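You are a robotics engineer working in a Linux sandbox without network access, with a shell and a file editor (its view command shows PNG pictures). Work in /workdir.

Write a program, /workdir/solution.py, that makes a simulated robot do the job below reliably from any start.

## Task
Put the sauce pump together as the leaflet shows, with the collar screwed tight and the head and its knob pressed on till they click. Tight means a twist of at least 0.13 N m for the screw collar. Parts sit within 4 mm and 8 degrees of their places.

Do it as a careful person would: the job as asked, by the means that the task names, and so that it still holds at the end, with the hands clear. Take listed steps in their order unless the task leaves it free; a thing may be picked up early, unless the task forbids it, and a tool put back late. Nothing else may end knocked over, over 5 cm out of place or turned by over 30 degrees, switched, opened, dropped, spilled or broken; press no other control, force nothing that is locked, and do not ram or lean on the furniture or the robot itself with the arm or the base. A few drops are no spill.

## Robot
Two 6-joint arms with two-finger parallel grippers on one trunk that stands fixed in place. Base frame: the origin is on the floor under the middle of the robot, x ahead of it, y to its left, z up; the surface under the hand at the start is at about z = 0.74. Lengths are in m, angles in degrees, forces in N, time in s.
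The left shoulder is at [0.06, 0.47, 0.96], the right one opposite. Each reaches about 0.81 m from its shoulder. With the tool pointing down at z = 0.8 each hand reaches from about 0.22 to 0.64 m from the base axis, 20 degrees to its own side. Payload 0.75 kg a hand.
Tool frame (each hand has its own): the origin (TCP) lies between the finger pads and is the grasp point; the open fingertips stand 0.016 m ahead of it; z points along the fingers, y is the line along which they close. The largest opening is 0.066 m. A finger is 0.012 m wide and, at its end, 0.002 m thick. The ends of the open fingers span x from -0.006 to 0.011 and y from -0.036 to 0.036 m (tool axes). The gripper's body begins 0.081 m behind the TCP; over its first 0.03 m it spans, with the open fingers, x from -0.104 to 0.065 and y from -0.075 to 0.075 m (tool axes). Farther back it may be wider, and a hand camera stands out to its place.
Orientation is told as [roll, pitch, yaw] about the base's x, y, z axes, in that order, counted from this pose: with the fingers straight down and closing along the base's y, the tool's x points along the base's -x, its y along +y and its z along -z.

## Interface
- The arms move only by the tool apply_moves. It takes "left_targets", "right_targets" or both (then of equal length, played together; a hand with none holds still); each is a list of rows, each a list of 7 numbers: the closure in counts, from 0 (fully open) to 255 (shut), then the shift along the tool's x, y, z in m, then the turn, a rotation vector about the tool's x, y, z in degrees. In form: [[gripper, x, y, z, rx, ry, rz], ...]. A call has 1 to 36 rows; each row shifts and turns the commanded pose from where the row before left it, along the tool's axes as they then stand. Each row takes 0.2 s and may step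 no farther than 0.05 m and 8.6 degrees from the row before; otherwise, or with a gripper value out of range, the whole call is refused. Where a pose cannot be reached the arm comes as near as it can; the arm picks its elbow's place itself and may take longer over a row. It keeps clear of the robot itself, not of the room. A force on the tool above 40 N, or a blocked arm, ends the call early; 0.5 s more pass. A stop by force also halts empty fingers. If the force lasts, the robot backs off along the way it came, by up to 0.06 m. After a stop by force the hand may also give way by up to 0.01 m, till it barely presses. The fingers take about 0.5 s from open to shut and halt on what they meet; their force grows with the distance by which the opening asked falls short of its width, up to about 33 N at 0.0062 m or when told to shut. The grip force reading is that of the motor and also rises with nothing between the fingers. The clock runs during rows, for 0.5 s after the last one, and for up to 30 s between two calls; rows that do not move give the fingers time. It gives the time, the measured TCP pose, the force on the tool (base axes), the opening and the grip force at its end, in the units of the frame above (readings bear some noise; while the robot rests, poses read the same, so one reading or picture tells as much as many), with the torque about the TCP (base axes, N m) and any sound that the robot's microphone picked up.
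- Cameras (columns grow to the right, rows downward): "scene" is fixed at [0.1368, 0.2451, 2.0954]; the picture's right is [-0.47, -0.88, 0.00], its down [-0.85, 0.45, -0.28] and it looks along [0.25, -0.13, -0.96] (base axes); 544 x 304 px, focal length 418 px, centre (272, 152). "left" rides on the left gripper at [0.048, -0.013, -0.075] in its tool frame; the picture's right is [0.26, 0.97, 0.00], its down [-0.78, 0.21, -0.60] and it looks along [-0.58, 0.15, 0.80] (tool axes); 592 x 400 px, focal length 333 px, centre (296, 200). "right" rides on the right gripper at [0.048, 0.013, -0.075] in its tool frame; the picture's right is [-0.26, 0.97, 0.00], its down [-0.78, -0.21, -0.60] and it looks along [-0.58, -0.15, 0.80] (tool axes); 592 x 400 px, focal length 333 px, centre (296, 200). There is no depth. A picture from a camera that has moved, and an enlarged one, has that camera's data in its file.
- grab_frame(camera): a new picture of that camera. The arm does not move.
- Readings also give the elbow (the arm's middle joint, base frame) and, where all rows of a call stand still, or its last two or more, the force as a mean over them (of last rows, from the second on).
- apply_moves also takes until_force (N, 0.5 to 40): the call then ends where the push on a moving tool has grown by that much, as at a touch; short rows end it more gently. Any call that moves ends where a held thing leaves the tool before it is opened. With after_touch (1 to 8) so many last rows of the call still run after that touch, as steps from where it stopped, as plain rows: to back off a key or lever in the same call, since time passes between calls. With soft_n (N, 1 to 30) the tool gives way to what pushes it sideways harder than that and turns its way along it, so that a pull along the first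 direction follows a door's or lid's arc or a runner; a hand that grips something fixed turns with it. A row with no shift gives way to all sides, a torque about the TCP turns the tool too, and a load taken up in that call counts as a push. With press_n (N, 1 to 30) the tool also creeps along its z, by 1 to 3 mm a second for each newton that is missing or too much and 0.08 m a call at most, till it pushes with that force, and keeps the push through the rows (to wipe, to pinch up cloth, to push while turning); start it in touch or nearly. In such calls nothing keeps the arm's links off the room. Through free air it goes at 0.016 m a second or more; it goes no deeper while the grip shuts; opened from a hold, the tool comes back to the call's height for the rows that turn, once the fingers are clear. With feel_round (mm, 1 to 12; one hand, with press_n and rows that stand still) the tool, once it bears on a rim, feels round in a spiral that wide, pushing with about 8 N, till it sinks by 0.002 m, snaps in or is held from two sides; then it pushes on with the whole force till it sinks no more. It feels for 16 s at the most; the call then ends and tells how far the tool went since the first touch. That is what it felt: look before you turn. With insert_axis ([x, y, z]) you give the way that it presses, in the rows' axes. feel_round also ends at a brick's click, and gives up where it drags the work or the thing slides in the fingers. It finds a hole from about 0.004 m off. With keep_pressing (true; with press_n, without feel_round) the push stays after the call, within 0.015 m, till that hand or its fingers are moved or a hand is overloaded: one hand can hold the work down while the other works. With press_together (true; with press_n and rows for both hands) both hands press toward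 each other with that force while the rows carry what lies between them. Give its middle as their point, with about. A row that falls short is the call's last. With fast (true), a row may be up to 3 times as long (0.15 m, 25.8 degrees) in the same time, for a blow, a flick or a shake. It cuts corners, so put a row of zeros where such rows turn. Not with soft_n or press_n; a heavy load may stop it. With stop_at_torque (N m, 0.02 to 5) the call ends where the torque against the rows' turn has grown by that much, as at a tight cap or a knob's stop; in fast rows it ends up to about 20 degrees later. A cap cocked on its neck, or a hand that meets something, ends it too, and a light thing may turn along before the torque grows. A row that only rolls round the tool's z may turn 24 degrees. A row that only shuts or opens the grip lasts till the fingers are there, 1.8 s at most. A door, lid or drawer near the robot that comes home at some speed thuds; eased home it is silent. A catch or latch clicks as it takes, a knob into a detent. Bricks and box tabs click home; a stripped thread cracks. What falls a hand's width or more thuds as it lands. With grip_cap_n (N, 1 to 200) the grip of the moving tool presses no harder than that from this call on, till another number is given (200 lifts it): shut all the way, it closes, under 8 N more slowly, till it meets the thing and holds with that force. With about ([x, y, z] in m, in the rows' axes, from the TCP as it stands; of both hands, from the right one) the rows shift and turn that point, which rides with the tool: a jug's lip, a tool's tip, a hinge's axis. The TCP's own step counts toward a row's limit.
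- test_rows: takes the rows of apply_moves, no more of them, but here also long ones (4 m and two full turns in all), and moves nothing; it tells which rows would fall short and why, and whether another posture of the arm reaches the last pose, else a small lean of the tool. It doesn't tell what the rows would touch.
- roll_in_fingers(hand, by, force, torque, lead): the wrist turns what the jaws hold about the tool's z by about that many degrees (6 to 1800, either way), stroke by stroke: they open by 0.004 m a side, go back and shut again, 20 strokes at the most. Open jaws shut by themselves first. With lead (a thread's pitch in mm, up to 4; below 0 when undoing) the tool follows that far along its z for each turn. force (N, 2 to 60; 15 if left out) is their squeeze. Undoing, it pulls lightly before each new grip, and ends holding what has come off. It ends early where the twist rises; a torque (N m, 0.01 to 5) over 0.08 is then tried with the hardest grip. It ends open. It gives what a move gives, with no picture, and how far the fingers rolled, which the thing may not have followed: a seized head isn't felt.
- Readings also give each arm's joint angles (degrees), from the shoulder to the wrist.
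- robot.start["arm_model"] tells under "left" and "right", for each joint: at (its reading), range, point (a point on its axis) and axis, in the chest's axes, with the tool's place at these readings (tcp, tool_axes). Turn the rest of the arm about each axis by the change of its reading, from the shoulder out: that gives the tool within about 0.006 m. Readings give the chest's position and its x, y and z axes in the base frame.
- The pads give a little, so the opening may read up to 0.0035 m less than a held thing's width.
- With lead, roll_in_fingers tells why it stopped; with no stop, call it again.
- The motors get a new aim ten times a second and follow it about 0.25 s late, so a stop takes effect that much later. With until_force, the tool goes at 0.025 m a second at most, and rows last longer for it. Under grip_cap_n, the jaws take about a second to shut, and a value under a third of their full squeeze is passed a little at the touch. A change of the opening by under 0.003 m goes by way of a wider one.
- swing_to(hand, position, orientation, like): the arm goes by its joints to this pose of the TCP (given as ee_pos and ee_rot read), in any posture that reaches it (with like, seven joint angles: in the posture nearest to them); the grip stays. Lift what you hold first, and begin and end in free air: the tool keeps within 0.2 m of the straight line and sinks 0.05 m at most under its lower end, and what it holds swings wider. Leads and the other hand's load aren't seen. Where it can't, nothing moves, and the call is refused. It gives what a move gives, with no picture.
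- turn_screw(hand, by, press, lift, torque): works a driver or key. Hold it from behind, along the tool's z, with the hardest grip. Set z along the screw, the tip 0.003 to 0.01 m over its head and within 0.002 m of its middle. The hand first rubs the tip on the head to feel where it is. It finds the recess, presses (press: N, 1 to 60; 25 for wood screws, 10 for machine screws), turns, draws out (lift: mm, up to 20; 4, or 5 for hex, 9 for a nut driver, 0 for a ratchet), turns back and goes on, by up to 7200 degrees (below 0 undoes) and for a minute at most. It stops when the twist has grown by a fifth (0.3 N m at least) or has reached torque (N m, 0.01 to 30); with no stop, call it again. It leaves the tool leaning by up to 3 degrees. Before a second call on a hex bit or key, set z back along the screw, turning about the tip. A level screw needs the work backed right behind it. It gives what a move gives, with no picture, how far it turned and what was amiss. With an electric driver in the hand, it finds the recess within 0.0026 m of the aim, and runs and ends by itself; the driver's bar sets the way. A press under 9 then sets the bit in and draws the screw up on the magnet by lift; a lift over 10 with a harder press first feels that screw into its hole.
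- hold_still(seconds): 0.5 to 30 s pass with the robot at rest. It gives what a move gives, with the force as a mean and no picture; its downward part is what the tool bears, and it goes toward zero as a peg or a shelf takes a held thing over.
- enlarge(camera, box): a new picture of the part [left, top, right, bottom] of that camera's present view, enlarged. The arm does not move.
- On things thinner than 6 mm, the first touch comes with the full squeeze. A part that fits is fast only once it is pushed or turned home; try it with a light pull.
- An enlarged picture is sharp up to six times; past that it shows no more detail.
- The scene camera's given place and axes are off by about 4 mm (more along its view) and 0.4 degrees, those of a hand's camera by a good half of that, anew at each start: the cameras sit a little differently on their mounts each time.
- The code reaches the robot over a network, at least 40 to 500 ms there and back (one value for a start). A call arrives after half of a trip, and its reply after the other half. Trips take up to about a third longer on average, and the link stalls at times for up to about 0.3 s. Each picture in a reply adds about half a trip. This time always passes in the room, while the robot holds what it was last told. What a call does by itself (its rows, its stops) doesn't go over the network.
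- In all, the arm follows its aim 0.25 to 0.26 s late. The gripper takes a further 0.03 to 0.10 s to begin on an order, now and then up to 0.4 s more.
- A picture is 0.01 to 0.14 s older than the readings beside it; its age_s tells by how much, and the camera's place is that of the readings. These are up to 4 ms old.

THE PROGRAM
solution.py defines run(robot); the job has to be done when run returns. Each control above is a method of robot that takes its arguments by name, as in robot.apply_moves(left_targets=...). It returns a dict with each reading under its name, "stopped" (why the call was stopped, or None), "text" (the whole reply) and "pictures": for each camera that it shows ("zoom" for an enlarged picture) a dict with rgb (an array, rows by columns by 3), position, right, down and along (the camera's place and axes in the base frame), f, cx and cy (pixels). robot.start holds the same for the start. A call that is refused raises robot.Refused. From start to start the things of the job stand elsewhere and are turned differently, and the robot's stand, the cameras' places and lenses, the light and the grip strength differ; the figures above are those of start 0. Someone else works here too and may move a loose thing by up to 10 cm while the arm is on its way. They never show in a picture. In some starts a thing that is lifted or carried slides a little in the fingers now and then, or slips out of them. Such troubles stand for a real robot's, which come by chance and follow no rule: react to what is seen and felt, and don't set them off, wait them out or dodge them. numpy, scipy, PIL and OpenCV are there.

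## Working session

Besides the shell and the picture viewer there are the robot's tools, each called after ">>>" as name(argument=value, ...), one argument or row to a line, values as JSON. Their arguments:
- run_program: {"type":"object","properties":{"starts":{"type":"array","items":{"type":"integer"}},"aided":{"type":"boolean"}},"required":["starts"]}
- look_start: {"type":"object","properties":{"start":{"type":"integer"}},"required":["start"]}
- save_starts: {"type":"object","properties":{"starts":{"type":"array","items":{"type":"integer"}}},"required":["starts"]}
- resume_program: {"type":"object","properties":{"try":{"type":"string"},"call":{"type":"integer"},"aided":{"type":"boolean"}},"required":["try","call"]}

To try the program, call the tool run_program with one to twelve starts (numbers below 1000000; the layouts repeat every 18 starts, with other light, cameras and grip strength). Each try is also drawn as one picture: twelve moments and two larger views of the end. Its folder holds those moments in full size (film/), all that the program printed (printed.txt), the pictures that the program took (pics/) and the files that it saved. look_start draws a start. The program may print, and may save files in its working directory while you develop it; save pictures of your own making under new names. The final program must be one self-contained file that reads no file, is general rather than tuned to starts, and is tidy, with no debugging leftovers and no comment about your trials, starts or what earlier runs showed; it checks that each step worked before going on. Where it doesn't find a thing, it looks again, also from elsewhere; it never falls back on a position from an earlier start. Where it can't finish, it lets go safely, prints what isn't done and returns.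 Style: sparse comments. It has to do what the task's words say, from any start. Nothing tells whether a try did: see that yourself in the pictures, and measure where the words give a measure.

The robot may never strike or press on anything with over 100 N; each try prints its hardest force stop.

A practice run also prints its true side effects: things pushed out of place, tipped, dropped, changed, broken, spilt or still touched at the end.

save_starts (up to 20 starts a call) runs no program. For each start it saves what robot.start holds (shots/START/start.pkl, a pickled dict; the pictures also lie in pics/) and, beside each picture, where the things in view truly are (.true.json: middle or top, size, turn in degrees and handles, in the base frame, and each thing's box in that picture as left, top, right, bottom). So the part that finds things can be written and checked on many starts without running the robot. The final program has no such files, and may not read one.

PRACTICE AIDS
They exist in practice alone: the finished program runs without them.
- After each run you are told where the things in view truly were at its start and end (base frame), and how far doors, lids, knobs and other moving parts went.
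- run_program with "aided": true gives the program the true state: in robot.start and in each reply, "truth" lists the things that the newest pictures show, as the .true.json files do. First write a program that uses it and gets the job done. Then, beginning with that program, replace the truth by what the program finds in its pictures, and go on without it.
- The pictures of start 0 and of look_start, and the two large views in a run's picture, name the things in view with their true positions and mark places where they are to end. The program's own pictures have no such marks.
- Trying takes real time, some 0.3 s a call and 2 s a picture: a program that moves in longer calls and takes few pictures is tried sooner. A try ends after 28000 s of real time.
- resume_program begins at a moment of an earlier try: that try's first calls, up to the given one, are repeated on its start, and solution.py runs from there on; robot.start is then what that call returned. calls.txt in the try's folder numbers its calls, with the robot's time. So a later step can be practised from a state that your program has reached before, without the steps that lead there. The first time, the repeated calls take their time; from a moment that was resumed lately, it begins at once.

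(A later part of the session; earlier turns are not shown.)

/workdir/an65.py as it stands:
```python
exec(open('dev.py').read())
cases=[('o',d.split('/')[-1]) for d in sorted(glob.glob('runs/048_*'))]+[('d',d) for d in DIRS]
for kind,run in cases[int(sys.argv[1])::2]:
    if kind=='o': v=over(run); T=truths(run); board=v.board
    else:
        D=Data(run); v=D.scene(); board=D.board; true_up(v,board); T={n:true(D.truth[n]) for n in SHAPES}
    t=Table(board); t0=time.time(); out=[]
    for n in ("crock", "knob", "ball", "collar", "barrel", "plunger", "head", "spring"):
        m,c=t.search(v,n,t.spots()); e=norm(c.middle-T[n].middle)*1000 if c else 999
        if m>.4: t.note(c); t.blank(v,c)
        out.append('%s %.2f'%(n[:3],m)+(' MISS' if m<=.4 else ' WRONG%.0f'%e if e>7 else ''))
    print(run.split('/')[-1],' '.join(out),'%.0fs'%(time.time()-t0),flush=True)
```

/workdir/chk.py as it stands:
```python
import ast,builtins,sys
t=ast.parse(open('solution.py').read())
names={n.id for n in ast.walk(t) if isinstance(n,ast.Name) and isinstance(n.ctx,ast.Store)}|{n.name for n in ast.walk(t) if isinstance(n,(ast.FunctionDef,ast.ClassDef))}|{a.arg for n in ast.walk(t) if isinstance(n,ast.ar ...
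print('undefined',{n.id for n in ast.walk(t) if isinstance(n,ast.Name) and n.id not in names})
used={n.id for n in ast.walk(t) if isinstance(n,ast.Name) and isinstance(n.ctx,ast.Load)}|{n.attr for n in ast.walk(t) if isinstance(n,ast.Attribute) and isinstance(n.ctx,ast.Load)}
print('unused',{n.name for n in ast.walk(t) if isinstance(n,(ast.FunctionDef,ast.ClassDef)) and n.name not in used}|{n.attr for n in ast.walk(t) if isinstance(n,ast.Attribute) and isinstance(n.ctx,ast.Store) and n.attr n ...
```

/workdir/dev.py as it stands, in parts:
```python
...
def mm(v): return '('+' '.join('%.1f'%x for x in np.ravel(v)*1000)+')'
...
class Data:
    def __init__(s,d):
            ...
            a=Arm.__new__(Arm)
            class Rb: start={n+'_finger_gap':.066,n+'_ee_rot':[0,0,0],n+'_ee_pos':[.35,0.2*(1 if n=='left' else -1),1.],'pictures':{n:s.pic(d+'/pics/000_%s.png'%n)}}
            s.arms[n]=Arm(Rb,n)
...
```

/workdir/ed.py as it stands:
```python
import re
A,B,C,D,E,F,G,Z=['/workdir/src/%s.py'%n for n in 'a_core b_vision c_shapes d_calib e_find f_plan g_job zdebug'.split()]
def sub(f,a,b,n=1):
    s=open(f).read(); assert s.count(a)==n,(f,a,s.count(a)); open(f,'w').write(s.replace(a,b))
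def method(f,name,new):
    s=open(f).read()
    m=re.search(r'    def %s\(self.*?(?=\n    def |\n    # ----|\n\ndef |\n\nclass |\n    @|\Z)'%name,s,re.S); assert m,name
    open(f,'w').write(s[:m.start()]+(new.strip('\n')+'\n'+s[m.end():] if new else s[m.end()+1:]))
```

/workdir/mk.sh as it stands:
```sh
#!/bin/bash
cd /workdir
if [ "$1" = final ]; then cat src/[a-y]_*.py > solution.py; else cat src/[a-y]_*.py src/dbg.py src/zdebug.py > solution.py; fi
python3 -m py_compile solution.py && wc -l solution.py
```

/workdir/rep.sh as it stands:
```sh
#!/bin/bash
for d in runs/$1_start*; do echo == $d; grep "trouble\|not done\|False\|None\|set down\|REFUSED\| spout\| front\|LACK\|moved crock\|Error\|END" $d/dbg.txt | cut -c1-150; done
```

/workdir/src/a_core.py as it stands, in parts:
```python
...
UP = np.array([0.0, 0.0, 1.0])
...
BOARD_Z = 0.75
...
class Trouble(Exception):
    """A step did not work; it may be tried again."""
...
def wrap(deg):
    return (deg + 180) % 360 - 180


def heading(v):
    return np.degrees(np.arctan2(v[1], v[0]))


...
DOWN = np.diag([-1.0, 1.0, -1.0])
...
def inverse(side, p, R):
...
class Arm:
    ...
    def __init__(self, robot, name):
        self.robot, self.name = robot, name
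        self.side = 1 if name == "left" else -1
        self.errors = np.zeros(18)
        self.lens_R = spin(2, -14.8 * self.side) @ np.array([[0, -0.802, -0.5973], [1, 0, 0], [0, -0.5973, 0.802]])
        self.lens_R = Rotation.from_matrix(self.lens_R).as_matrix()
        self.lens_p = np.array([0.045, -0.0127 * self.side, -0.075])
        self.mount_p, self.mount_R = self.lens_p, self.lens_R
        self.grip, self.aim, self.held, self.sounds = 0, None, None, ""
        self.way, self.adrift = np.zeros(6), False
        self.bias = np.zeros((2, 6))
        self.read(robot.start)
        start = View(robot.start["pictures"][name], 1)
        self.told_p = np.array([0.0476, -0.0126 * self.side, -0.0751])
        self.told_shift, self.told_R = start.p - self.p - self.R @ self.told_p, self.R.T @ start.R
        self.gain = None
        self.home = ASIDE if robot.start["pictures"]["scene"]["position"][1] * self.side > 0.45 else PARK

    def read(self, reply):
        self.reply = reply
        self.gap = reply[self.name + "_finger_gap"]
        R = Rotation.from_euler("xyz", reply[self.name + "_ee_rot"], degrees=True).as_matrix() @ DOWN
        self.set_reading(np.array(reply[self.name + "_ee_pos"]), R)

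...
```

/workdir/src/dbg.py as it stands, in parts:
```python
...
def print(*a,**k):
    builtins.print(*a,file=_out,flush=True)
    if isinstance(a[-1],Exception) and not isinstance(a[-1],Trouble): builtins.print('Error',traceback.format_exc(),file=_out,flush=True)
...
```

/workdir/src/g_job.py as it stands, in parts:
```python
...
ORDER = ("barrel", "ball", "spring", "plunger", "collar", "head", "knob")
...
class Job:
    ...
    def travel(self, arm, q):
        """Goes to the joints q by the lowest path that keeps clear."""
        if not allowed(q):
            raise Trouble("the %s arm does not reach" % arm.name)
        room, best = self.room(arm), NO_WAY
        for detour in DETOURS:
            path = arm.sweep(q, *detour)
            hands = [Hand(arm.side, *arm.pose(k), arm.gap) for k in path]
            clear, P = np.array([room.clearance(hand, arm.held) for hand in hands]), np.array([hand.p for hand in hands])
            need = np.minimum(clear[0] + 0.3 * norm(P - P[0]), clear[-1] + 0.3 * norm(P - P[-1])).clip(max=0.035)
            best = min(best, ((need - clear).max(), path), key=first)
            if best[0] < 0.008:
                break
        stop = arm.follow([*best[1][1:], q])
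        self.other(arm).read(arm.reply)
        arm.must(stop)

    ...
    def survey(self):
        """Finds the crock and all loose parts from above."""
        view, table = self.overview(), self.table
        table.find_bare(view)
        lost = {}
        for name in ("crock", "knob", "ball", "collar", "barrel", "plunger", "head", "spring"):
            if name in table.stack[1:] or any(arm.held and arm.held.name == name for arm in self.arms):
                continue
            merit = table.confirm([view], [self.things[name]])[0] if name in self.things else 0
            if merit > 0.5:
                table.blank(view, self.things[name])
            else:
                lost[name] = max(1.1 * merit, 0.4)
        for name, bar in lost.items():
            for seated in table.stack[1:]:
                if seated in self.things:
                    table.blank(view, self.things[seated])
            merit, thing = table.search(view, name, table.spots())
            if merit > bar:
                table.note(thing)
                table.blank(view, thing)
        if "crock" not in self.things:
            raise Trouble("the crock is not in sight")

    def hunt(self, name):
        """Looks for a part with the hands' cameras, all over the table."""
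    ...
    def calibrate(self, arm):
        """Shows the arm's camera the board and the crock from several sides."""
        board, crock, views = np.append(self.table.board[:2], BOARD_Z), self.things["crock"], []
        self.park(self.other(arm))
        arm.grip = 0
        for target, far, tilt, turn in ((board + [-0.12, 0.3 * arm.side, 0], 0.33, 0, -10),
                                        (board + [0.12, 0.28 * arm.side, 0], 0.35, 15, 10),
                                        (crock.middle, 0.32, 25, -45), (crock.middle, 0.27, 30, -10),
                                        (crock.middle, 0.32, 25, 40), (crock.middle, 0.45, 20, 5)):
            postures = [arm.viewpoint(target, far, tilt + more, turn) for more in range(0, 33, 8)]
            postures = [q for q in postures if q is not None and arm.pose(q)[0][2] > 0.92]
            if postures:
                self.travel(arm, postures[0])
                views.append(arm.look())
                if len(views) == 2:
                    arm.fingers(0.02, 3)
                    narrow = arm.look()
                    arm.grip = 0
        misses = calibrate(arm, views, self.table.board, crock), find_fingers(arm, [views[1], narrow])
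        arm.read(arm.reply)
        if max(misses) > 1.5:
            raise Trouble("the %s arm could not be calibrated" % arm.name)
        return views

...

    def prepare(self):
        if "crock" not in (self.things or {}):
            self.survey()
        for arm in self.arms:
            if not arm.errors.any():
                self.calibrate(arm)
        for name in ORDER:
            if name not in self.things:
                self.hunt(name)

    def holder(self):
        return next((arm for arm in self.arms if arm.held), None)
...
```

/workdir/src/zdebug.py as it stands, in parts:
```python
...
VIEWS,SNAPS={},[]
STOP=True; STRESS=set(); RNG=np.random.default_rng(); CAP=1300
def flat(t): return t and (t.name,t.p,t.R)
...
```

```bash
cd /workdir && sed -i "s/'pictures':{n:s.pic(d+'\/pics\/000_%s.png'%n)}}/'pictures':{k:s.pic(d+'\/pics\/000_%s.png'%k) for k in (n,'scene')}}/" dev.py && sed -i "s/^for kind,run in cases\[/for kind,run in cases[int(sys.argv[2]):][/" an65.py && (OMP_NUM_THREADS=1 python3 an65.py 0 10 > /tmp/a0 2>&1 & OMP_NUM_THREADS=1 python3 an65.py 1 10 > /tmp/a1 2>&1; wait); cat /tmp/a0 /tmp/a1
```

```text
025_start0 cro 0.88 kno 0.86 bal 0.85 col 0.83 bar 0.85 plu 0.84 hea 0.84 spr 0.86 20s
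025_start2 cro 0.85 kno 0.76 bal 0.75 col 0.82 bar 0.73 plu 0.84 hea 0.85 spr 0.80 38s
026_start4 cro 0.87 kno 0.81 bal 0.70 col 0.84 bar 0.84 plu 0.86 hea 0.83 spr 0.91 24s
026_start6 cro 0.90 kno 0.80 bal 0.88 col 0.76 bar 0.85 plu 0.82 hea 0.88 spr 0.88 23s
026_start8 cro 0.89 kno 0.80 bal 0.82 col 0.88 bar 0.83 plu 0.82 hea 0.78 spr 0.84 21s
026_start10 cro 0.84 kno 0.79 bal 0.61 col 0.79 bar 0.67 plu 0.88 hea 0.86 spr 0.74 42s
026_start12 cro 0.80 kno 0.78 bal 0.85 col 0.71 bar 0.70 plu 0.85 hea 0.86 spr 0.60 24s
026_start15 cro 0.89 kno 0.84 bal 0.87 col 0.75 bar 0.89 plu 0.77 hea 0.70 spr 0.87 19s
026_start1 cro 0.89 kno 0.76 bal 0.84 col 0.79 bar 0.87 plu 0.81 hea 0.76 spr 0.78 22s
026_start3 cro 0.89 kno 0.83 bal 0.80 col 0.75 bar 0.77 plu 0.83 hea 0.75 spr 0.70 19s
026_start5 cro 0.88 kno 0.77 bal 0.88 col 0.83 bar 0.82 plu 0.76 hea 0.65 spr 0.73 25s
026_start7 cro 0.88 kno 0.83 bal 0.87 col 0.78 bar 0.88 plu 0.76 hea 0.88 spr 0.83 20s
025_start9 cro 0.80 kno 0.75 bal 0.70 col 0.71 bar 0.70 plu 0.89 hea 0.82 spr 0.79 43s
026_start11 cro 0.88 kno 0.83 bal 0.75 col 0.79 bar 0.88 plu 0.90 hea 0.90 spr 0.86 23s
026_start13 cro 0.85 kno 0.80 bal 0.85 col 0.82 bar 0.83 plu 0.83 hea 0.75 spr 0.80 23s
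```

```bash
cd /workdir && python3 - <<'EOF'
from ed import *
sub(G,"""        if "crock" not in self.things:
            raise Trouble("the crock is not in sight")
""","")
method(G,'prepare','''
    def prepare(self):
        if "crock" not in (self.things or {}):
            self.survey()
        for name in ("crock", *ORDER):
            for arm in self.arms:
                if not arm.calibrated:
                    self.calibrate(arm)
            if name not in self.things:
                self.hunt(name)
''')
sub(G,"""        board, crock, views = np.append(self.table.board[:2], BOARD_Z), self.things["crock"], []
""","""        board, crock, views = np.append(self.table.board[:2], BOARD_Z), self.things.get("crock"), []
        middle = crock.middle if crock else board + 0.05 * UP
""")
sub(G,"""                                        (crock.middle, 0.32, 25, -45), (crock.middle, 0.27, 30, -10),
                                        (crock.middle, 0.32, 25, 40), (crock.middle, 0.45, 20, 5)):""","""                                        (middle, 0.32, 25, -45), (middle, 0.27, 30, -10),
                                        (middle, 0.32, 25, 40), (middle, 0.45, 20, 5)):""")
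sub(G,"""% arm.name)
        return views
""","""% arm.name)
        arm.calibrated = crock is not None
""")
sub(A,"        self.errors = np.zeros(18)\n","        self.errors, self.calibrated = np.zeros(18), False\n")
sub(Z,"STOP=True","STOP=False")
EOF
./mk.sh; python3 chk.py; cat an50.py an51.py | head -40
```

```text
2192 solution.py
undefined set()
unused {'__getattr__', '_'}
import pickle,sys,numpy as np
for run in sys.argv[1:]:
    L=pickle.load(open('runs/%s/log.pkl'%run,'rb')); tot=0; last=None; on=False; out=[]; m=None
    for i,(n,k,r) in enumerate(L):
        if n=='apply_moves' and 'stop_at_torque' in k:
            on=True; a='left' if 'left_targets' in k else 'right'; m=(r[a+'_moment'][2],r[a+'_wrist_force'],k['stop_at_torque'],r['stopped'],r[a+'_finger_gap'],r[a+'_joint angles'])
        T={t['name'].split()[-1]:t for t in r.get('truth',[])}
        if 'collar' in T and 'crock' in T:
            rel=T['crock']['yaw']-T['collar']['yaw']
            if last is not None and on: tot+=(rel-last+60)%360-60
            last=rel
            if m and m[2]==.5: out.append('%d: %.0f crock %.0f m %.2f F%s %s g%.1f %s'%(i,tot,T['crock']['yaw'],m[0],m[1],'!'*bool(m[3]),m[4]*1000,np.round(m[5])[[4,5,6]]))
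            m=None
    print(run,'total',tot); print('\n'.join(out[-int(12/len(sys.argv[1:])):]))
import pickle,sys,glob,numpy as np
for d in sorted(glob.glob('runs/03[2-9]_*')+glob.glob('runs/04*')):
    try: L=pickle.load(open(d+'/log.pkl','rb'))
    except: continue
    tot=0; last=None; on=False; out=[]; m=None
    for i,(n,k,r) in enumerate(L):
        if n=='apply_moves' and 'stop_at_torque' in k:
            on=True; a='left' if 'left_targets' in k else 'right'; m=(r[a+'_moment'][2],r[a+'_wrist_force'][2],r['stopped'])
        T={t['name'].split()[-1]:t for t in r.get('truth',[])}
        if 'collar' in T and 'crock' in T:
            rel=T['crock']['yaw']-T['collar']['yaw']
            if last is not None and on: tot+=(rel-last+60)%360-60
            last=rel
            if m: out.append('%.0f/%.0f/%.2f%s'%(tot,-90-T['crock']['yaw'],m[0],'!'*bool(m[2])))
            m=None
    if tot>700: print(d[5:],' '.join(out[-4:]))
```

>>> run_program(
  starts=[101,103,104,102],
  aided=true,
)

```text
start 101: the program ran to its end; ended at 1196 s after 470 calls; force stops 0; side effects: none; picture: runs/049_start101/film.png
truly, at the start (base frame, m): pump barrel middle [0.611, 0.293, 0.806], turned -165.0 degrees; valve ball middle [0.557, 0.193, 0.758], turned -50.0 degrees; pump spring middle [0.346, 0.195, 0.77], turned -95.0 degrees; pump plunger middle [0.535, 0.25, 0.8], turned -90.0 degrees; screw collar middle [0.567, -0.241, 0.771], turned -22.0 degrees; pump head middle [0.414, -0.115, 0.768], turned -161.0 degrees; push knob middle [0.402, 0.039, 0.76], turned 18.0 degrees; sauce crock middle [0.505, 0.01, 0.804], turned -90.0 degrees; green prep board middle [0.535, 0.01, 0.749], turned -90.0 degrees
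truly, at the end (base frame, m): pump plunger middle [0.511, 0.014, 0.888], turned -108.0 degrees; screw collar middle [0.511, 0.014, 0.863], turned -44.0 degrees; pump head middle [0.479, 0.021, 0.94], turned -103.0 degrees; push knob middle [0.511, 0.014, 0.958], turned 45.0 degrees; yellow drumette middle [0.47, -0.499, 0.759], turned -2.0 degrees; brown drumette middle [0.47, -0.438, 0.758], turned -176.0 degrees; oblong dish middle [0.47, -0.5, 0.746], turned -180.0 degrees; red drumette middle [0.47, -0.562, 0.758], turned 176.0 degrees

start 103: the program ran to its end; ended at 1201 s after 571 calls; force stops 0; side effects: none; picture: runs/049_start103/film.png
truly, at the start (base frame, m): pump barrel middle [0.392, 0.192, 0.806], turned 83.0 degrees; valve ball middle [0.474, 0.284, 0.758], turned -37.0 degrees; pump spring middle [0.602, 0.302, 0.78], turned 38.0 degrees; pump plunger middle [0.535, 0.25, 0.8], turned -90.0 degrees; screw collar middle [0.477, 0.17, 0.771], turned 40.0 degrees; pump head middle [0.389, -0.045, 0.768], turned -141.0 degrees; push knob middle [0.562, -0.093, 0.76], turned 143.0 degrees; sauce crock middle [0.505, 0.01, 0.804], turned -90.0 degrees; green prep board middle [0.535, 0.01, 0.749], turned -90.0 degrees
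truly, at the end (base frame, m): pump plunger middle [0.488, 0.003, 0.888], turned -106.0 degrees; screw collar middle [0.489, 0.002, 0.862], turned 18.0 degrees; pump head middle [0.456, 0.01, 0.94], turned -104.0 degrees; push knob middle [0.488, 0.002, 0.959], turned 168.0 degrees; yellow drumette middle [0.47, -0.499, 0.759], turned -2.0 degrees; brown drumette middle [0.47, -0.438, 0.758], turned -176.0 degrees; oblong dish middle [0.47, -0.5, 0.746], turned -180.0 degrees; red drumette middle [0.47, -0.562, 0.758], turned 176.0 degrees; dip tub middle [0.51, -0.7, 0.756], turned -90.0 degrees

start 104: the program ran to its end; ended at 1368 s after 594 calls; force stops 0; side effects: none; picture: runs/049_start104/film.png
truly, at the start (base frame, m): pump barrel middle [0.358, 0.269, 0.796], turned -92.0 degrees; valve ball middle [0.345, -0.025, 0.748], turned -176.0 degrees; pump spring middle [0.504, 0.095, 0.78], turned 172.0 degrees; pump plunger middle [0.535, 0.25, 0.8], turned -90.0 degrees; screw collar middle [0.428, -0.302, 0.771], turned -146.0 degrees; pump head middle [0.471, -0.184, 0.768], turned -179.0 degrees; push knob middle [0.409, 0.048, 0.76], turned 178.0 degrees; sauce crock middle [0.505, 0.01, 0.804], turned -90.0 degrees; green prep board middle [0.535, 0.01, 0.749], turned -90.0 degrees
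truly, at the end (base frame, m): pump plunger middle [0.502, 0.008, 0.888], turned -157.0 degrees; screw collar middle [0.503, 0.008, 0.862], turned 104.0 degrees; pump head middle [0.469, 0.013, 0.939], turned -98.0 degrees; push knob middle [0.502, 0.008, 0.958], turned -159.0 degrees; yellow drumette middle [0.47, -0.499, 0.759], turned -2.0 degrees; brown drumette middle [0.47, -0.438, 0.758], turned -176.0 degrees; oblong dish middle [0.47, -0.5, 0.746], turned 180.0 degrees; red drumette middle [0.47, -0.562, 0.758], turned 176.0 degrees; dip tub middle [0.51, -0.7, 0.756], turned -90.0 degrees

start 102: the program ran to its end; ended at 1143 s after 509 calls; force stops 0; side effects: none; picture: runs/049_start102/film.png
truly, at the start (base frame, m): pump barrel middle [0.343, 0.118, 0.796], turned -9.0 degrees; valve ball middle [0.347, 0.246, 0.748], turned -23.0 degrees; pump spring middle [0.345, -0.011, 0.77], turned -125.0 degrees; pump plunger middle [0.535, 0.35, 0.8], turned -90.0 degrees; screw collar middle [0.564, -0.062, 0.771], turned -96.0 degrees; pump head middle [0.442, -0.246, 0.768], turned -17.0 degrees; push knob middle [0.611, 0.084, 0.76], turned 149.0 degrees; sauce crock middle [0.505, 0.11, 0.804], turned -90.0 degrees; green prep board middle [0.535, 0.11, 0.749], turned -90.0 degrees; brown drumette middle [0.47, -0.338, 0.758], turned -176.0 degrees
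truly, at the end (base frame, m): pump plunger middle [0.498, 0.111, 0.888], turned -121.0 degrees; screw collar middle [0.497, 0.11, 0.862], turned -85.0 degrees; pump head middle [0.464, 0.113, 0.94], turned -94.0 degrees; push knob middle [0.497, 0.111, 0.958], turned 146.0 degrees
```

```bash
cd /workdir && ./rep.sh 049; for d in runs/049*; do echo $d; grep " stroke \| turn " $d/dbg.txt | (head -1; tail -5) | cut -c1-200; done; python3 an51.py | tail -4
```

```text
== runs/049_start101
[340 p97]  front 168.2175 [137. 200.] -101.0 -44.0 err(2.9 -9.4 -0.6) tilt 0/0
[368 p102]  set down head [ 0.4769 -0.1587  0.75  ] lean 0
[380 p104]   LACK 12
[453 p122]  spout -9.6 0.62 err(1.1 -8.6 -0.9) tilt 0/0 yaw 178/178
[469 p124]  spout 1.2 0.59 err(3.7 -8.3 -1.3) tilt 0/0 yaw 167/167
END calls 470 pics 124 real 1985 cpu 209
== runs/049_start102
[58 p25]  moved crock [0.4453 0.1624 0.7514] [0.4513 0.1585 0.7514] err(-5.8 -1.6 1.4) tilt 0/0 -85.0
[75 p28]  set down knob [ 0.4696 -0.0103  0.75  ] lean 0
[89 p30]  moved crock [0.4983 0.1094 0.7514] [0.4996 0.1107 0.7514] err(-5.6 -0.4 1.4) tilt 0/0 -85.0
[246 p69]  set down collar [ 0.4096 -0.0703  0.75  ] lean 0
[399 p114]  front 175.8025 [145. 206.] -93.0 -85.0 err(-5.8 -1.2 1.2) tilt 0/0
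[420 p117]  set down head [ 0.4096 -0.0703  0.75  ] lean 0
[508 p137]  spout -0.6 0.66 err(-4.6 -0.7 0.6) tilt 0/0 yaw 176/176
END calls 509 pics 137 real 1951 cpu 256
== runs/049_start103
[350 p106]  front 166.0 [135. 197.] -104.0 19.0 err(2.5 -8.8 -0.5) tilt 0/0
trouble: no way to grip the knob
[422 p130]  moved crock [0.4647 0.0356 0.7496] [0.4625 0.0423 0.7496] err(1.3 -8.7 -0.4) tilt 0/0 -105.0
trouble: the crock is not where it was
[453 p143]  set down knob [ 0.537  -0.1189  0.75  ] lean 0
[466 p145]  moved crock [0.5001 0.0002 0.7496] [0.4909 0.0096 0.7496] err(2.7 -8.3 -0.4) tilt 0/0 -104.0
trouble: the crock is not where it was
[495 p158]  set down knob [ 0.477  -0.1189  0.75  ] lean 0
[512 p160]  moved crock [0.5001 0.0002 0.7496] [ 0.4918 -0.0069  0.7496] err(2.6 -8.8 -0.4) tilt 0/0 -105.0
[514 p161]  front 165.5 [134. 196.] -105.0 18.0 err(2.5 -8.9 -0.4) tilt 0/0
[556 p172]  spout -10.2 0.61 err(1.5 -8.5 -0.4) tilt 1/1 yaw 176/176
[570 p174]  spout -1.1 0.57 err(2.0 -7.9 -0.3) tilt 0/1 yaw 167/166
END calls 571 pics 174 real 2003 cpu 218
== runs/049_start104
[342 p95]  front 169.75 [138. 201.] -100.0 104.0 err(2.0 -2.1 -0.3) tilt 0/0
trouble: no way to grip the head
[413 p115]   LACK 15
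[443 p124]  spout -8.9 0.59 err(3.7 -3.7 -1.5) tilt 1/1 yaw 179/178
[460 p126]  spout -8.4 0.61 err(4.2 -3.0 -1.8) tilt 1/1 yaw 178/178
[480 p128]  spout -5.8 0.60 err(4.4 -2.6 -1.8) tilt 1/1 yaw 176/175
[494 p130]  spout -5.8 0.61 err(4.3 -2.7 -1.6) tilt 1/1 yaw 176/175
[509 p132]  spout -5.7 0.61 err(3.4 -4.0 -1.5) tilt 1/1 yaw 175/175
[526 p134]  spout -5.1 0.60 err(4.4 -3.3 -1.7) tilt 1/1 yaw 175/175
trouble: the spout does not stay at the front
[549 p142]  spout -5.1 0.62 err(1.3 -3.3 -1.2) tilt 1/1 yaw 175/175
[563 p144]  spout -4.4 0.61 err(4.4 -2.9 -1.7) tilt 1/1 yaw 174/174
[577 p146]  spout -4.4 0.61 err(4.3 -2.8 -1.7) tilt 1/1 yaw 174/174
[593 p148]  spout -2.9 0.60 err(4.4 -2.9 -0.6) tilt 1/1 yaw 173/172
END calls 594 pics 148 real 2151 cpu 293
runs/049_start101
[267 p85]  turn left [ 45.   8. -79.]
runs/049_start102
[286 p81]  turn left [ 35.  21. -66.]
runs/049_start103
[235 p72]  turn left [ 40.   8. -79.]
runs/049_start104
[251 p74]  turn left [ 40.   5. -82.]
049_start101 538/0/0.11 626/1/0.12 716/1/0.12 718/11/0.15
049_start102 751/-2/0.29 755/-2/0.49 756/0/0.30 756/3/0.14
049_start103 753/7/0.30 754/7/0.32 755/7/0.27 754/14/0.26
049_start104 757/2/0.01 763/2/0.15 766/4/0.35 767/10/0.50
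```

```bash
cd /workdir && for d in runs/049*; do echo $d; grep " stroke " $d/dbg.txt | tail -3 | cut -c1-220; done; cat > an66.py <<'EOF'
import pickle,sys,glob,numpy as np
for d in sorted(glob.glob('runs/03[2-9]_*')+glob.glob('runs/0[4-9]*'))[int(sys.argv[1]):]:
    try: L=pickle.load(open(d+'/log.pkl','rb'))
    except: continue
    tot=0; last=None; on=False; out=[]; m=None; z=None
    for i,(n,k,r) in enumerate(L):
        if n=='apply_moves' and 'stop_at_torque' in k: on=True
        T={t['name'].split()[-1]:t for t in r.get('truth',[])}
        if 'collar' in T and 'crock' in T:
            rel=T['crock']['yaw']-T['collar']['yaw']
            if last is not None and on: tot+=(rel-last+60)%360-60
            last=rel
            if on and (z!=T['collar']['centre'][2]): z=T['collar']['centre'][2]; out.append('%.0f:%.0f'%(tot,z*1000-860))
    if tot>600: print(d[5:],' '.join(out[-7:]),'end',tot)
EOF
python3 an66.py 0
```

```text
runs/049_start101
[320 p92]  stroke 0.77 high 2.5 m 0.12 [0.503, 0.011] -91.0 150.0
[327 p93]  stroke 0.78 high 1.5 m 0.12 [0.503, 0.011] -91.0 60.0
[337 p96]  stroke 0.78 high 0.4 m 0.15[10.5] [0.511, 0.014] -101.0 57.0
runs/049_start102
[339 p88]  stroke 0.72 high 2.0 m 0.05 [0.504, 0.111] -86.0 125.0
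[372 p103]  stroke 0.71 high 1.2 m 0.14[-0.5] 0.09[-0.5] 0.09[-1.0] 0.09[-0.5] 0.11[0.5] 0.11[0.5] 0.04[0.0] 0.07[0.0] 0.04[0.0] 0.06[0.5] 0.04[3.0] 0.05[0.5] 0.06[-2.0] [0.501, 0.11] -88.0 46.0
[396 p113]  stroke 0.68 high 0.3 m 0.15[-0.5] 0.15[-1.5] 0.18[-1.0] 0.12[0.5] 0.29[0.0] 0.49[0.5] 0.30[2.5] 0.14[6.0] [0.497, 0.11] -93.0 8.0
runs/049_start103
[288 p79]  stroke 0.73 high 2.0 m 0.14 [0.503, 0.011] -91.0 -122.0
[321 p94]  stroke 0.74 high 1.1 m 0.10[0.5] 0.12[0.0] 0.07[0.0] 0.13[1.0] 0.10[0.5] 0.10[0.5] 0.06[-1.0] 0.03[-0.5] 0.06[4.0] 0.07[3.5] 0.10[0.0] 0.10[-0.5] 0.05[-0.5] [0.502, 0.011] -95.0 163.0
[347 p105]  stroke 0.73 high 0.2 m 0.11[0.0] 0.11[0.0] 0.16[0.5] 0.10[0.5] 0.09[0.5] 0.30[0.5] 0.32[-0.5] 0.27[-0.5] 0.26[7.0] [0.498, 0.009] -104.0 123.0
runs/049_start104
[304 p81]  stroke 0.76 high 2.8 m 0.13 [0.504, 0.01] -90.0 -7.0
[311 p82]  stroke 0.77 high 1.7 m 0.11 [0.504, 0.01] -90.0 -97.0
[339 p94]  stroke 0.77 high 1.0 m 0.08[2.5] 0.11[2.5] 0.11[0.0] 0.09[0.0] 0.09[0.0] 0.07[0.5] 0.01[0.0] 0.15[-1.0] 0.35[2.5] 0.50[8.5] [0.503, 0.008] -100.0 -156.0
032_start0 750:2 750:3 750:2 750:3 750:4 750:3 751:2 end 750.0
032_start2 429:6 489:5 466:6 548:5 582:4 672:3 761:2 end 763.0
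032_start4 265:8 355:7 445:6 534:5 624:4 662:3 750:2 end 752.0
032_start6 255:8 342:7 433:6 522:5 611:4 654:3 743:2 end 750.0
032_start8 272:8 351:7 434:6 513:5 601:4 667:3 757:2 end 765.0
033_start1 260:8 349:7 439:6 529:5 566:4 657:3 745:2 end 750.0
033_start10 274:8 365:7 455:6 546:5 636:4 674:3 762:2 end 764.0
033_start11 337:8 427:7 518:6 608:5 696:4 722:3 812:2 end 817.0
033_start15 434:6 524:5 615:4 652:3 708:4 714:3 742:2 end 742.0
033_start3 262:8 353:7 439:6 531:5 571:4 662:3 750:2 end 753.0
033_start6 263:8 353:7 443:6 534:5 559:4 648:3 738:2 end 748.0
034_start1 258:8 349:7 438:6 527:5 619:4 656:3 747:2 end 752.0
034_start14 269:8 360:7 449:6 538:5 630:4 655:3 745:2 end 753.0
034_start16 255:8 344:7 435:6 524:5 614:4 653:3 741:2 end 753.0
034_start17 186:9 276:8 367:7 456:6 547:5 636:4 649:3 end 730.0
034_start2 276:8 365:7 455:6 545:5 636:4 660:3 749:2 end 752.0
034_start5 253:8 343:7 431:6 519:5 611:4 663:3 750:2 end 754.0
034_start7 269:8 359:7 449:6 539:5 564:4 653:3 743:2 end 748.0
034_start9 234:8 324:7 413:6 503:5 592:4 657:3 747:2 end 753.0
035_start30 88:10 179:9 269:8 358:7 449:6 537:5 629:4 end 649.0
035_start35 290:8 367:7 431:6 498:5 574:4 658:3 748:2 end 747.0
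036_start18 167:9 258:8 346:7 437:6 527:5 617:4 707:3 end 737.0
036_start21 88:10 177:9 264:8 355:7 445:6 533:5 623:4 end 644.0
036_start24 88:10 178:9 268:8 358:7 447:6 536:5 628:4 end 638.0
036_start26 253:8 342:7 432:6 522:5 612:4 702:3 766:2 end 769.0
036_start48 451:6 540:5 631:4 660:3 748:2 755:3 755:2 end 755.0
038_start11 270:8 360:7 449:6 537:5 623:4 710:3 757:2 end 768.0
049_start101 179:9 267:8 358:7 447:6 538:5 626:4 716:3 end 717.0
049_start102 279:8 369:7 458:6 549:5 639:4 660:3 745:2 end 756.0
049_start103 754:3 754:2 754:13 755:2 754:12 754:11 754:2 end 754.0
049_start104 258:8 347:7 438:6 528:5 618:4 708:3 757:2 end 767.0
```

```bash
cd /workdir && cat > an67.py <<'EOF'
exec(open('dev.py').read())
for run in sys.argv[2:]:
    L=pickle.load(open('runs/%s/log.pkl'%run,'rb')); out=[]; a=None; print(run)
    for i,(n,k,r) in enumerate(L):
        if n=='apply_moves' and ('stop_at_torque' in k or (a and 'grip_cap_n' in k and k['grip_cap_n']<100)):
            a='left' if 'left_targets' in k else 'right'; R=Rotation.from_euler('xyz',r[a+'_ee_rot'],degrees=True).as_matrix()@DOWN
            out.append('%d h%.0f p%s m%s F%s g%.1f gf%.0f%s%s'%(i+1,heading(R[:,2]),mm(np.array(r[a+'_ee_pos'])-[.5,0,.86]),r[a+'_moment'],r[a+'_wrist_force'],r[a+'_finger_gap']*1000,r[a+'_gripper_force'],'!'*bool(r['stopped']),' GRIP'*('grip_cap_n' in k)))
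        T={t['name'].split()[-1]:t for t in r.get('truth',[])}
        if out and 'collar' in T and 'crock' in T and '|' not in out[-1]: out[-1]+=' | rel %.0f cr %.0f %s t%.0f'%(wrap(T['crock']['yaw']-T['collar']['yaw']),T['crock']['yaw'],T['crock']['centre'],T['crock']['tilt'])
    print('\n'.join(out[-int(sys.argv[1]):]))
EOF
python3 an67.py 5 049_start101;  python3 an67.py 10 049_start103 049_start102
```

```text
049_start101
317 h-83 p(2.3 17.5 -1.3) m[-0.08, -0.12, 0.12] F[-2.6, 1.3, 3.3] g56.5 gf5 | rel -148 cr -91 [0.503, 0.011, 0.804] t0
323 h11 p(5.5 20.0 0.6) m[-0.11, -0.07, -0.04] F[5.3, -6.3, -0.6] g56.0 gf4 GRIP | rel -142 cr -91 [0.503, 0.011, 0.804] t0
324 h-83 p(1.9 18.2 -2.1) m[-0.05, -0.15, 0.12] F[-3.1, 1.7, 4.1] g56.2 gf5 | rel -58 cr -91 [0.503, 0.011, 0.804] t0
330 h10 p(4.0 20.2 2.8) m[-0.13, -0.1, 0.02] F[9.9, -14.5, -0.3] g55.1 gf15 GRIP | rel -53 cr -91 [0.503, 0.011, 0.804] t0
332 h4 p(13.4 23.7 2.1) m[-0.3, 0.15, 0.15] F[5.5, -6.3, -5.3] g55.1 gf15 | rel -56 cr -101 [0.511, 0.014, 0.804] t0
049_start103
324 h6 p(-1.2 -0.4 11.9) m[0.02, 0.02, 0.11] F[0.9, 0.3, 0.1] g57.2 gf13 GRIP | rel -162 cr -95 [0.501, 0.011, 0.804] t0
326 h-0 p(-0.6 -1.2 11.2) m[-0.01, -0.04, 0.11] F[3.1, -7.0, 0.5] g57.2 gf12 | rel -157 cr -97 [0.503, 0.011, 0.804] t0
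328 h-7 p(-1.0 -1.6 10.6) m[0.19, -0.08, 0.11] F[5.7, -7.6, 0.2] g57.2 gf14 | rel -151 cr -97 [0.503, 0.011, 0.804] t0
330 h-13 p(-2.0 -1.7 9.8) m[0.23, -0.07, 0.16] F[5.4, -7.3, 0.0] g57.2 gf13 | rel -144 cr -97 [0.503, 0.011, 0.804] t0
332 h-20 p(-2.7 -1.7 9.1) m[0.15, 0.07, 0.1] F[5.6, -6.7, 0.7] g57.2 gf12 | rel -137 cr -97 [0.503, 0.011, 0.804] t0
334 h-26 p(-3.4 -1.3 8.4) m[0.23, 0.01, 0.09] F[6.8, -8.5, -0.2] g57.2 gf13 | rel -131 cr -97 [0.503, 0.011, 0.804] t0
336 h-32 p(-3.9 -1.0 7.8) m[0.39, -0.14, 0.3] F[4.3, -7.6, -0.1] g57.3 gf13 | rel -124 cr -97 [0.503, 0.011, 0.804] t0
338 h-39 p(-4.1 0.3 7.0) m[0.22, 0.04, 0.32] F[4.5, -5.4, 0.2] g57.2 gf13 | rel -123 cr -97 [0.503, 0.011, 0.804] t0
340 h-45 p(-4.1 0.6 6.5) m[0.02, -0.08, 0.27] F[4.3, -4.6, -1.1] g55.7 gf12 | rel -122 cr -97 [0.503, 0.011, 0.804] t0
342 h-52 p(-8.6 -0.3 5.4) m[0.15, -0.24, 0.26] F[-7.4, 2.6, 0.4] g55.6 gf12 | rel -123 cr -104 [0.498, 0.009, 0.804] t0
049_start102
368 h-62 p(0.3 104.5 0.1) m[0.23, -0.31, 0.06] F[-9.5, 5.0, 0.2] g55.5 gf15 | rel -41 cr -88 [0.501, 0.11, 0.804] t0
375 h21 p(3.4 104.7 5.4) m[-0.17, -0.16, -0.14] F[-6.0, 8.4, 0.2] g57.0 gf14 GRIP | rel -46 cr -88 [0.501, 0.11, 0.804] t0
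377 h15 p(3.7 104.4 5.0) m[-0.04, 0.07, 0.15] F[1.0, -5.1, 0.3] g56.8 gf16 | rel -38 cr -88 [0.501, 0.11, 0.804] t0
379 h9 p(3.5 104.2 4.7) m[0.37, 0.1, 0.15] F[4.0, -4.9, 0.2] g56.5 gf16 | rel -32 cr -88 [0.502, 0.11, 0.804] t0
381 h2 p(3.3 104.0 4.5) m[0.35, 0.06, 0.18] F[2.6, -5.1, 0.2] g56.5 gf15 | rel -25 cr -88 [0.502, 0.11, 0.804] t0
383 h-4 p(2.7 103.6 3.7) m[0.11, 0.01, 0.12] F[4.4, -5.1, -1.0] g56.5 gf15 | rel -19 cr -88 [0.502, 0.11, 0.804] t0
385 h-10 p(2.2 103.4 3.4) m[0.42, 0.01, 0.29] F[4.6, -5.5, -0.2] g56.5 gf15 | rel -13 cr -88 [0.502, 0.11, 0.804] t0
387 h-16 p(2.4 103.3 2.7) m[0.28, -0.06, 0.49] F[5.6, -6.6, -0.2] g56.6 gf16 | rel -9 cr -88 [0.501, 0.11, 0.804] t0
389 h-23 p(2.3 102.4 2.5) m[0.1, 0.03, 0.3] F[6.5, -7.2, -0.1] g56.2 gf14 | rel -8 cr -90 [0.5, 0.11, 0.804] t0
391 h-30 p(0.7 101.2 2.1) m[-0.02, -0.21, 0.14] F[3.9, -5.0, -3.3] g55.7 gf14 | rel -8 cr -93 [0.498, 0.11, 0.804] t0
```

```bash
cd /workdir && python3 an67.py 6 035_start30 036_start21 036_start24 036_start18 | cut -c1-170;  python3 an67.py 8 038_start11 | cut -c1-170
```

```text
035_start30
365 h-64 p(-0.4 102.6 2.4) m[-0.08, -0.13, 0.08] F[-0.4, -0.8, 4.9] g56.0 gf7 | rel 136 cr -93 [0.503, 0.105, 0.804] t0
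371 h20 p(5.5 101.0 11.4) m[-0.03, -0.1, -0.09] F[-3.5, 6.2, 2.5] g56.0 gf6 GRIP | rel 137 cr -93 [0.503, 0.105, 0.804] t0
372 h-65 p(-1.1 104.0 -1.0) m[-0.07, -0.18, 0.09] F[-1.9, 0.6, 3.1] g55.8 gf6 | rel -132 cr -93 [0.502, 0.105, 0.804] t0
378 h19 p(5.0 100.8 6.8) m[0.1, 0.05, 0.05] F[0.6, -1.2, 1.0] g55.9 gf10 GRIP | rel -132 cr -93 [0.502, 0.105, 0.804] t0
380 h10 p(4.3 100.6 6.2) m[0.22, 0.12, 0.14] F[7.6, -5.0, 3.7] g55.4 gf14 | rel -123 cr -93 [0.502, 0.105, 0.804] t0
382 h-0 p(3.7 100.2 5.3) m[0.3, 0.04, 0.13] F[9.0, -6.5, 2.4] g55.6 gf14 | rel -112 cr -93 [0.502, 0.105, 0.804] t0
036_start21
328 h-80 p(54.0 14.6 -1.5) m[-0.11, -0.08, 0.16] F[-3.1, 1.7, 6.1] g55.9 gf7 | rel -121 cr -94 [0.553, 0.009, 0.804] t0
334 h6 p(50.7 13.2 -4.6) m[0.05, -0.03, 0.05] F[4.1, -5.9, -0.1] g56.6 gf6 GRIP | rel -119 cr -94 [0.553, 0.009, 0.804] t0
335 h-80 p(54.1 13.5 -3.2) m[-0.15, -0.01, 0.25] F[-4.9, 1.7, 5.9] g55.8 gf4 | rel -31 cr -94 [0.553, 0.009, 0.804] t0
341 h7 p(52.8 13.5 -4.5) m[-0.04, -0.03, 0.0] F[3.3, -3.3, 1.2] g55.9 gf14 GRIP | rel -29 cr -94 [0.553, 0.009, 0.804] t0
343 h-3 p(52.5 14.2 -4.8) m[0.21, 0.06, 0.14] F[10.4, -10.9, -2.6] g55.6 gf14 | rel -19 cr -94 [0.552, 0.009, 0.804] t0
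345 h-13 p(52.8 14.7 -4.8) m[0.11, -0.13, 0.15] F[9.0, -10.2, -2.7] g55.6 gf14 | rel -10 cr -94 [0.552, 0.009, 0.804] t0
036_start24
287 h9 p(4.6 12.7 6.8) m[0.08, 0.07, 0.1] F[6.8, -9.4, 2.9] g55.8 gf5 GRIP | rel -115 cr -91 [0.504, 0.01, 0.804] t0
288 h-79 p(2.2 16.1 1.9) m[-0.09, -0.1, 0.13] F[-3.9, 1.2, 2.4] g56.2 gf6 | rel -29 cr -91 [0.504, 0.011, 0.804] t0
294 h9 p(4.0 13.5 5.9) m[-0.08, -0.12, -0.04] F[1.4, -1.9, -0.4] g55.7 gf4 GRIP | rel -25 cr -91 [0.503, 0.011, 0.804] t0
295 h-80 p(1.9 16.6 0.5) m[-0.06, -0.16, 0.08] F[-4.6, 1.5, 3.2] g55.6 gf6 | rel 63 cr -91 [0.503, 0.011, 0.804] t0
301 h9 p(6.8 13.8 7.5) m[0.03, 0.09, 0.13] F[9.5, -12.3, 0.5] g55.7 gf16 GRIP | rel 63 cr -91 [0.503, 0.011, 0.804] t0
303 h-2 p(2.0 13.2 6.9) m[0.42, 0.03, 0.08] F[7.7, -11.8, 2.2] g55.7 gf16 | rel 69 cr -96 [0.498, 0.01, 0.804] t0
036_start18
327 h-6 p(6.8 14.2 2.5) m[-0.24, -0.04, -0.06] F[0.8, 0.6, 0.1] g56.0 gf5 GRIP | rel 169 cr -92 [0.503, 0.01, 0.804] t0
328 h-96 p(2.7 14.2 -0.8) m[-0.1, -0.08, 0.11] F[-3.8, 2.0, 5.1] g55.9 gf5 | rel -102 cr -92 [0.503, 0.01, 0.804] t0
334 h-7 p(6.6 14.3 2.1) m[-0.03, -0.13, 0.0] F[-0.7, 5.5, 0.2] g55.6 gf14 GRIP | rel -101 cr -92 [0.503, 0.01, 0.804] t0
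336 h-17 p(5.7 14.0 1.7) m[0.33, -0.09, 0.08] F[10.0, -10.0, 0.6] g55.6 gf14 | rel -92 cr -93 [0.502, 0.01, 0.804] t0
338 h-28 p(5.0 13.1 1.2) m[0.16, 0.01, 0.09] F[10.0, -10.0, -0.2] g55.6 gf14 | rel -82 cr -94 [0.501, 0.01, 0.804] t0
340 h-39 p(4.0 12.0 0.6) m[0.06, 0.13, 0.03] F[7.9, -10.4, -0.1] g55.6 gf14 | rel -72 cr -94 [0.501, 0.009, 0.804] t0
038_start11
417 h-43 p(6.7 15.9 1.8) m[-0.13, 0.14, 0.01] F[8.9, -8.1, 1.0] g56.2 gf14 | rel -26 cr -92 [0.502, 0.01, 0.804] t0
419 h-51 p(4.6 15.2 2.1) m[-0.19, -0.02, 0.05] F[1.7, 0.2, 0.8] g56.2 gf14 | rel -18 cr -91 [0.502, 0.011, 0.804] t0
421 h-60 p(3.9 13.5 2.5) m[-0.29, 0.1, 0.1] F[-2.8, 2.9, 5.3] g56.3 gf14 | rel -11 cr -91 [0.502, 0.011, 0.804] t0
423 h-67 p(3.2 12.5 3.3) m[-0.18, -0.1, 0.3] F[-2.8, 2.4, 4.0] g56.4 gf14 | rel -5 cr -91 [0.502, 0.011, 0.804] t0
425 h-74 p(2.7 11.6 3.3) m[-0.04, -0.07, 0.29] F[-3.8, 3.0, 5.5] g55.9 gf14 | rel -3 cr -91 [0.502, 0.011, 0.804] t0
427 h-81 p(2.4 12.6 3.8) m[-0.06, -0.27, 0.66] F[-5.2, 1.1, 4.9] g55.9 gf14 | rel -1 cr -91 [0.502, 0.011, 0.804] t0
429 h-88 p(2.8 12.9 3.8) m[-0.03, -0.18, 0.76] F[-6.6, 3.2, 5.6] g56.3 gf16 | rel 0 cr -93 [0.502, 0.011, 0.804] t0
431 h-94 p(3.6 14.0 3.5) m[0.04, -0.04, 0.76] F[-7.6, 2.7, 4.6] g56.2 gf17 | rel 0 cr -96 [0.502, 0.012, 0.804] t0
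```

```bash
cd /workdir && cat > an68.py <<'EOF'
exec(open('dev.py').read())
for run,a,b in (('049_start101',324,333),('036_start24',299,304)):
    L=pickle.load(open('runs/%s/log.pkl'%run,'rb')); print(run)
    for i in range(a-1,b):
        n,k,r=L[i]; R=Rotation.from_euler('xyz',r['left_ee_rot'],degrees=True).as_matrix()@DOWN; p=np.array(r['left_ee_pos'])
        rows=np.array(k.get('left_targets',np.zeros((0,7))))
        print(i+1,n,mm(p-[.5,0,.86]),np.round(inverse(1,p,R),1),'rows',len(rows),mm(R@rows[:,1:4].sum(0)),r['left_wrist_force'],r['left_finger_gap'],r['time'],[t['centre'] for t in r.get('truth',[]) if 'crock' in t['name']])
EOF
python3 an68.py
```

```text
049_start101
324 apply_moves (1.9 18.2 -2.1) [ 36.7  45.6  68.5  45.9  43.2 -70.9] rows 34 (-10.2 2.8 -26.1) [-3.1, 1.7, 4.1] 0.0562 821.3 [[0.503, 0.011, 0.804]]
325 apply_moves (1.8 18.4 -2.4) [ 36.6  45.6  68.7  46.4  43.1 -71.3] rows 1 (1.0 -1.0 19.7) [8.2, -6.3, 0.2] 0.0562 822.4 [[0.503, 0.011, 0.804]]
326 apply_moves (0.4 19.6 -5.5) [ 36.6  45.6  69.4  46.8  42.8 -72.1] rows 2 (-0.1 0.2 -0.3) [3.3, -2.3, 0.5] 0.0659 824.5 [[0.503, 0.011, 0.804]]
327 apply_moves (6.6 23.7 16.9) [ 56.8  53.2  50.5 -45.3  65.5  82.6] rows 20 (-2.9 12.3 8.3) [-3.5, 6.9, 0.2] 0.0659 829.5 [[0.503, 0.011, 0.804]]Traceback (most recent call last):
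  File "/workdir/an68.py", line 5, in <module>
    n,k,r=L[i]; R=Rotation.from_euler('xyz',r['left_ee_rot'],degrees=True).as_matrix()@DOWN; p=np.array(r['left_ee_pos'])
                                            ~^^^^^^^^^^^^^^^
KeyError: 'left_ee_rot'
```

```bash
cd /workdir && sed -i "s/        n,k,r=L\[i\]; R=/        n,k,r=L[i]\n        if 'left_ee_rot' not in r: print(i+1,n,[t['centre'] for t in r.get('truth',[]) if 'crock' in t['name']]); continue\n        R=/; s/,324,333/,327,333/" an68.py && python3 an68.py
```

```text
049_start101
327 apply_moves (6.6 23.7 16.9) [ 56.8  53.2  50.5 -45.3  65.5  82.6] rows 20 (-2.9 12.3 8.3) [-3.5, 6.9, 0.2] 0.0659 829.5 [[0.503, 0.011, 0.804]]
328 grab_frame [[0.503, 0.011, 0.804]]
329 apply_moves (6.6 24.0 3.9) [ 56.8  53.9  51.8 -46.1  63.9  84.5] rows 3 (3.1 1.7 -14.5) [-3.6, 5.7, 1.3] 0.066 832.4 [[0.503, 0.011, 0.804]]
330 apply_moves (4.0 20.2 2.8) [ 57.2  53.7  52.5 -46.5  62.9  85.1] rows 2 (-3.8 0.6 13.6) [9.9, -14.5, -0.3] 0.0551 833.7 [[0.503, 0.011, 0.804]]
331 enlarge [[0.503, 0.011, 0.804]]
332 apply_moves (13.4 23.7 2.1) [ 55.6  50.8  58.4 -47.6  55.4  81.5] rows 3 (9.9 -6.2 24.9) [5.5, -6.3, -5.3] 0.0551 836.0 [[0.511, 0.014, 0.804]]
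333 enlarge [[0.511, 0.014, 0.804]]
036_start24
299 grab_frame [[0.503, 0.011, 0.804]]
300 apply_moves (7.2 13.2 11.1) [ 57.3  54.6  49.4 -46.3  63.9  82.4] rows 4 (1.3 -2.1 -15.3) [-1.1, 2.6, 1.4] 0.0658 799.5 [[0.503, 0.011, 0.804]]
301 apply_moves (6.8 13.8 7.5) [ 57.3  54.4  50.4 -46.6  63.1  82.8] rows 2 (0.5 1.8 13.9) [9.5, -12.3, 0.5] 0.0557 800.9 [[0.503, 0.011, 0.804]]
302 enlarge [[0.503, 0.011, 0.804]]
303 apply_moves (2.0 13.2 6.9) [ 56.   48.1  62.1 -45.7  50.9  77.8] rows 4 (-3.7 2.7 -6.4) [7.7, -11.8, 2.2] 0.0557 803.8 [[0.498, 0.01, 0.804]]
304 enlarge [[0.498, 0.01, 0.804]]
```

>>> save_starts(
  starts=[101,102,103,104],
)

```text
shots/101: start.pkl, pics/000_scene.true.json, pics/000_right.true.json, pics/000_left.true.json
shots/102: start.pkl, pics/000_scene.true.json, pics/000_right.true.json, pics/000_left.true.json
shots/103: start.pkl, pics/000_scene.true.json, pics/000_right.true.json, pics/000_left.true.json
shots/104: start.pkl, pics/000_scene.true.json, pics/000_right.true.json, pics/000_left.true.json
```

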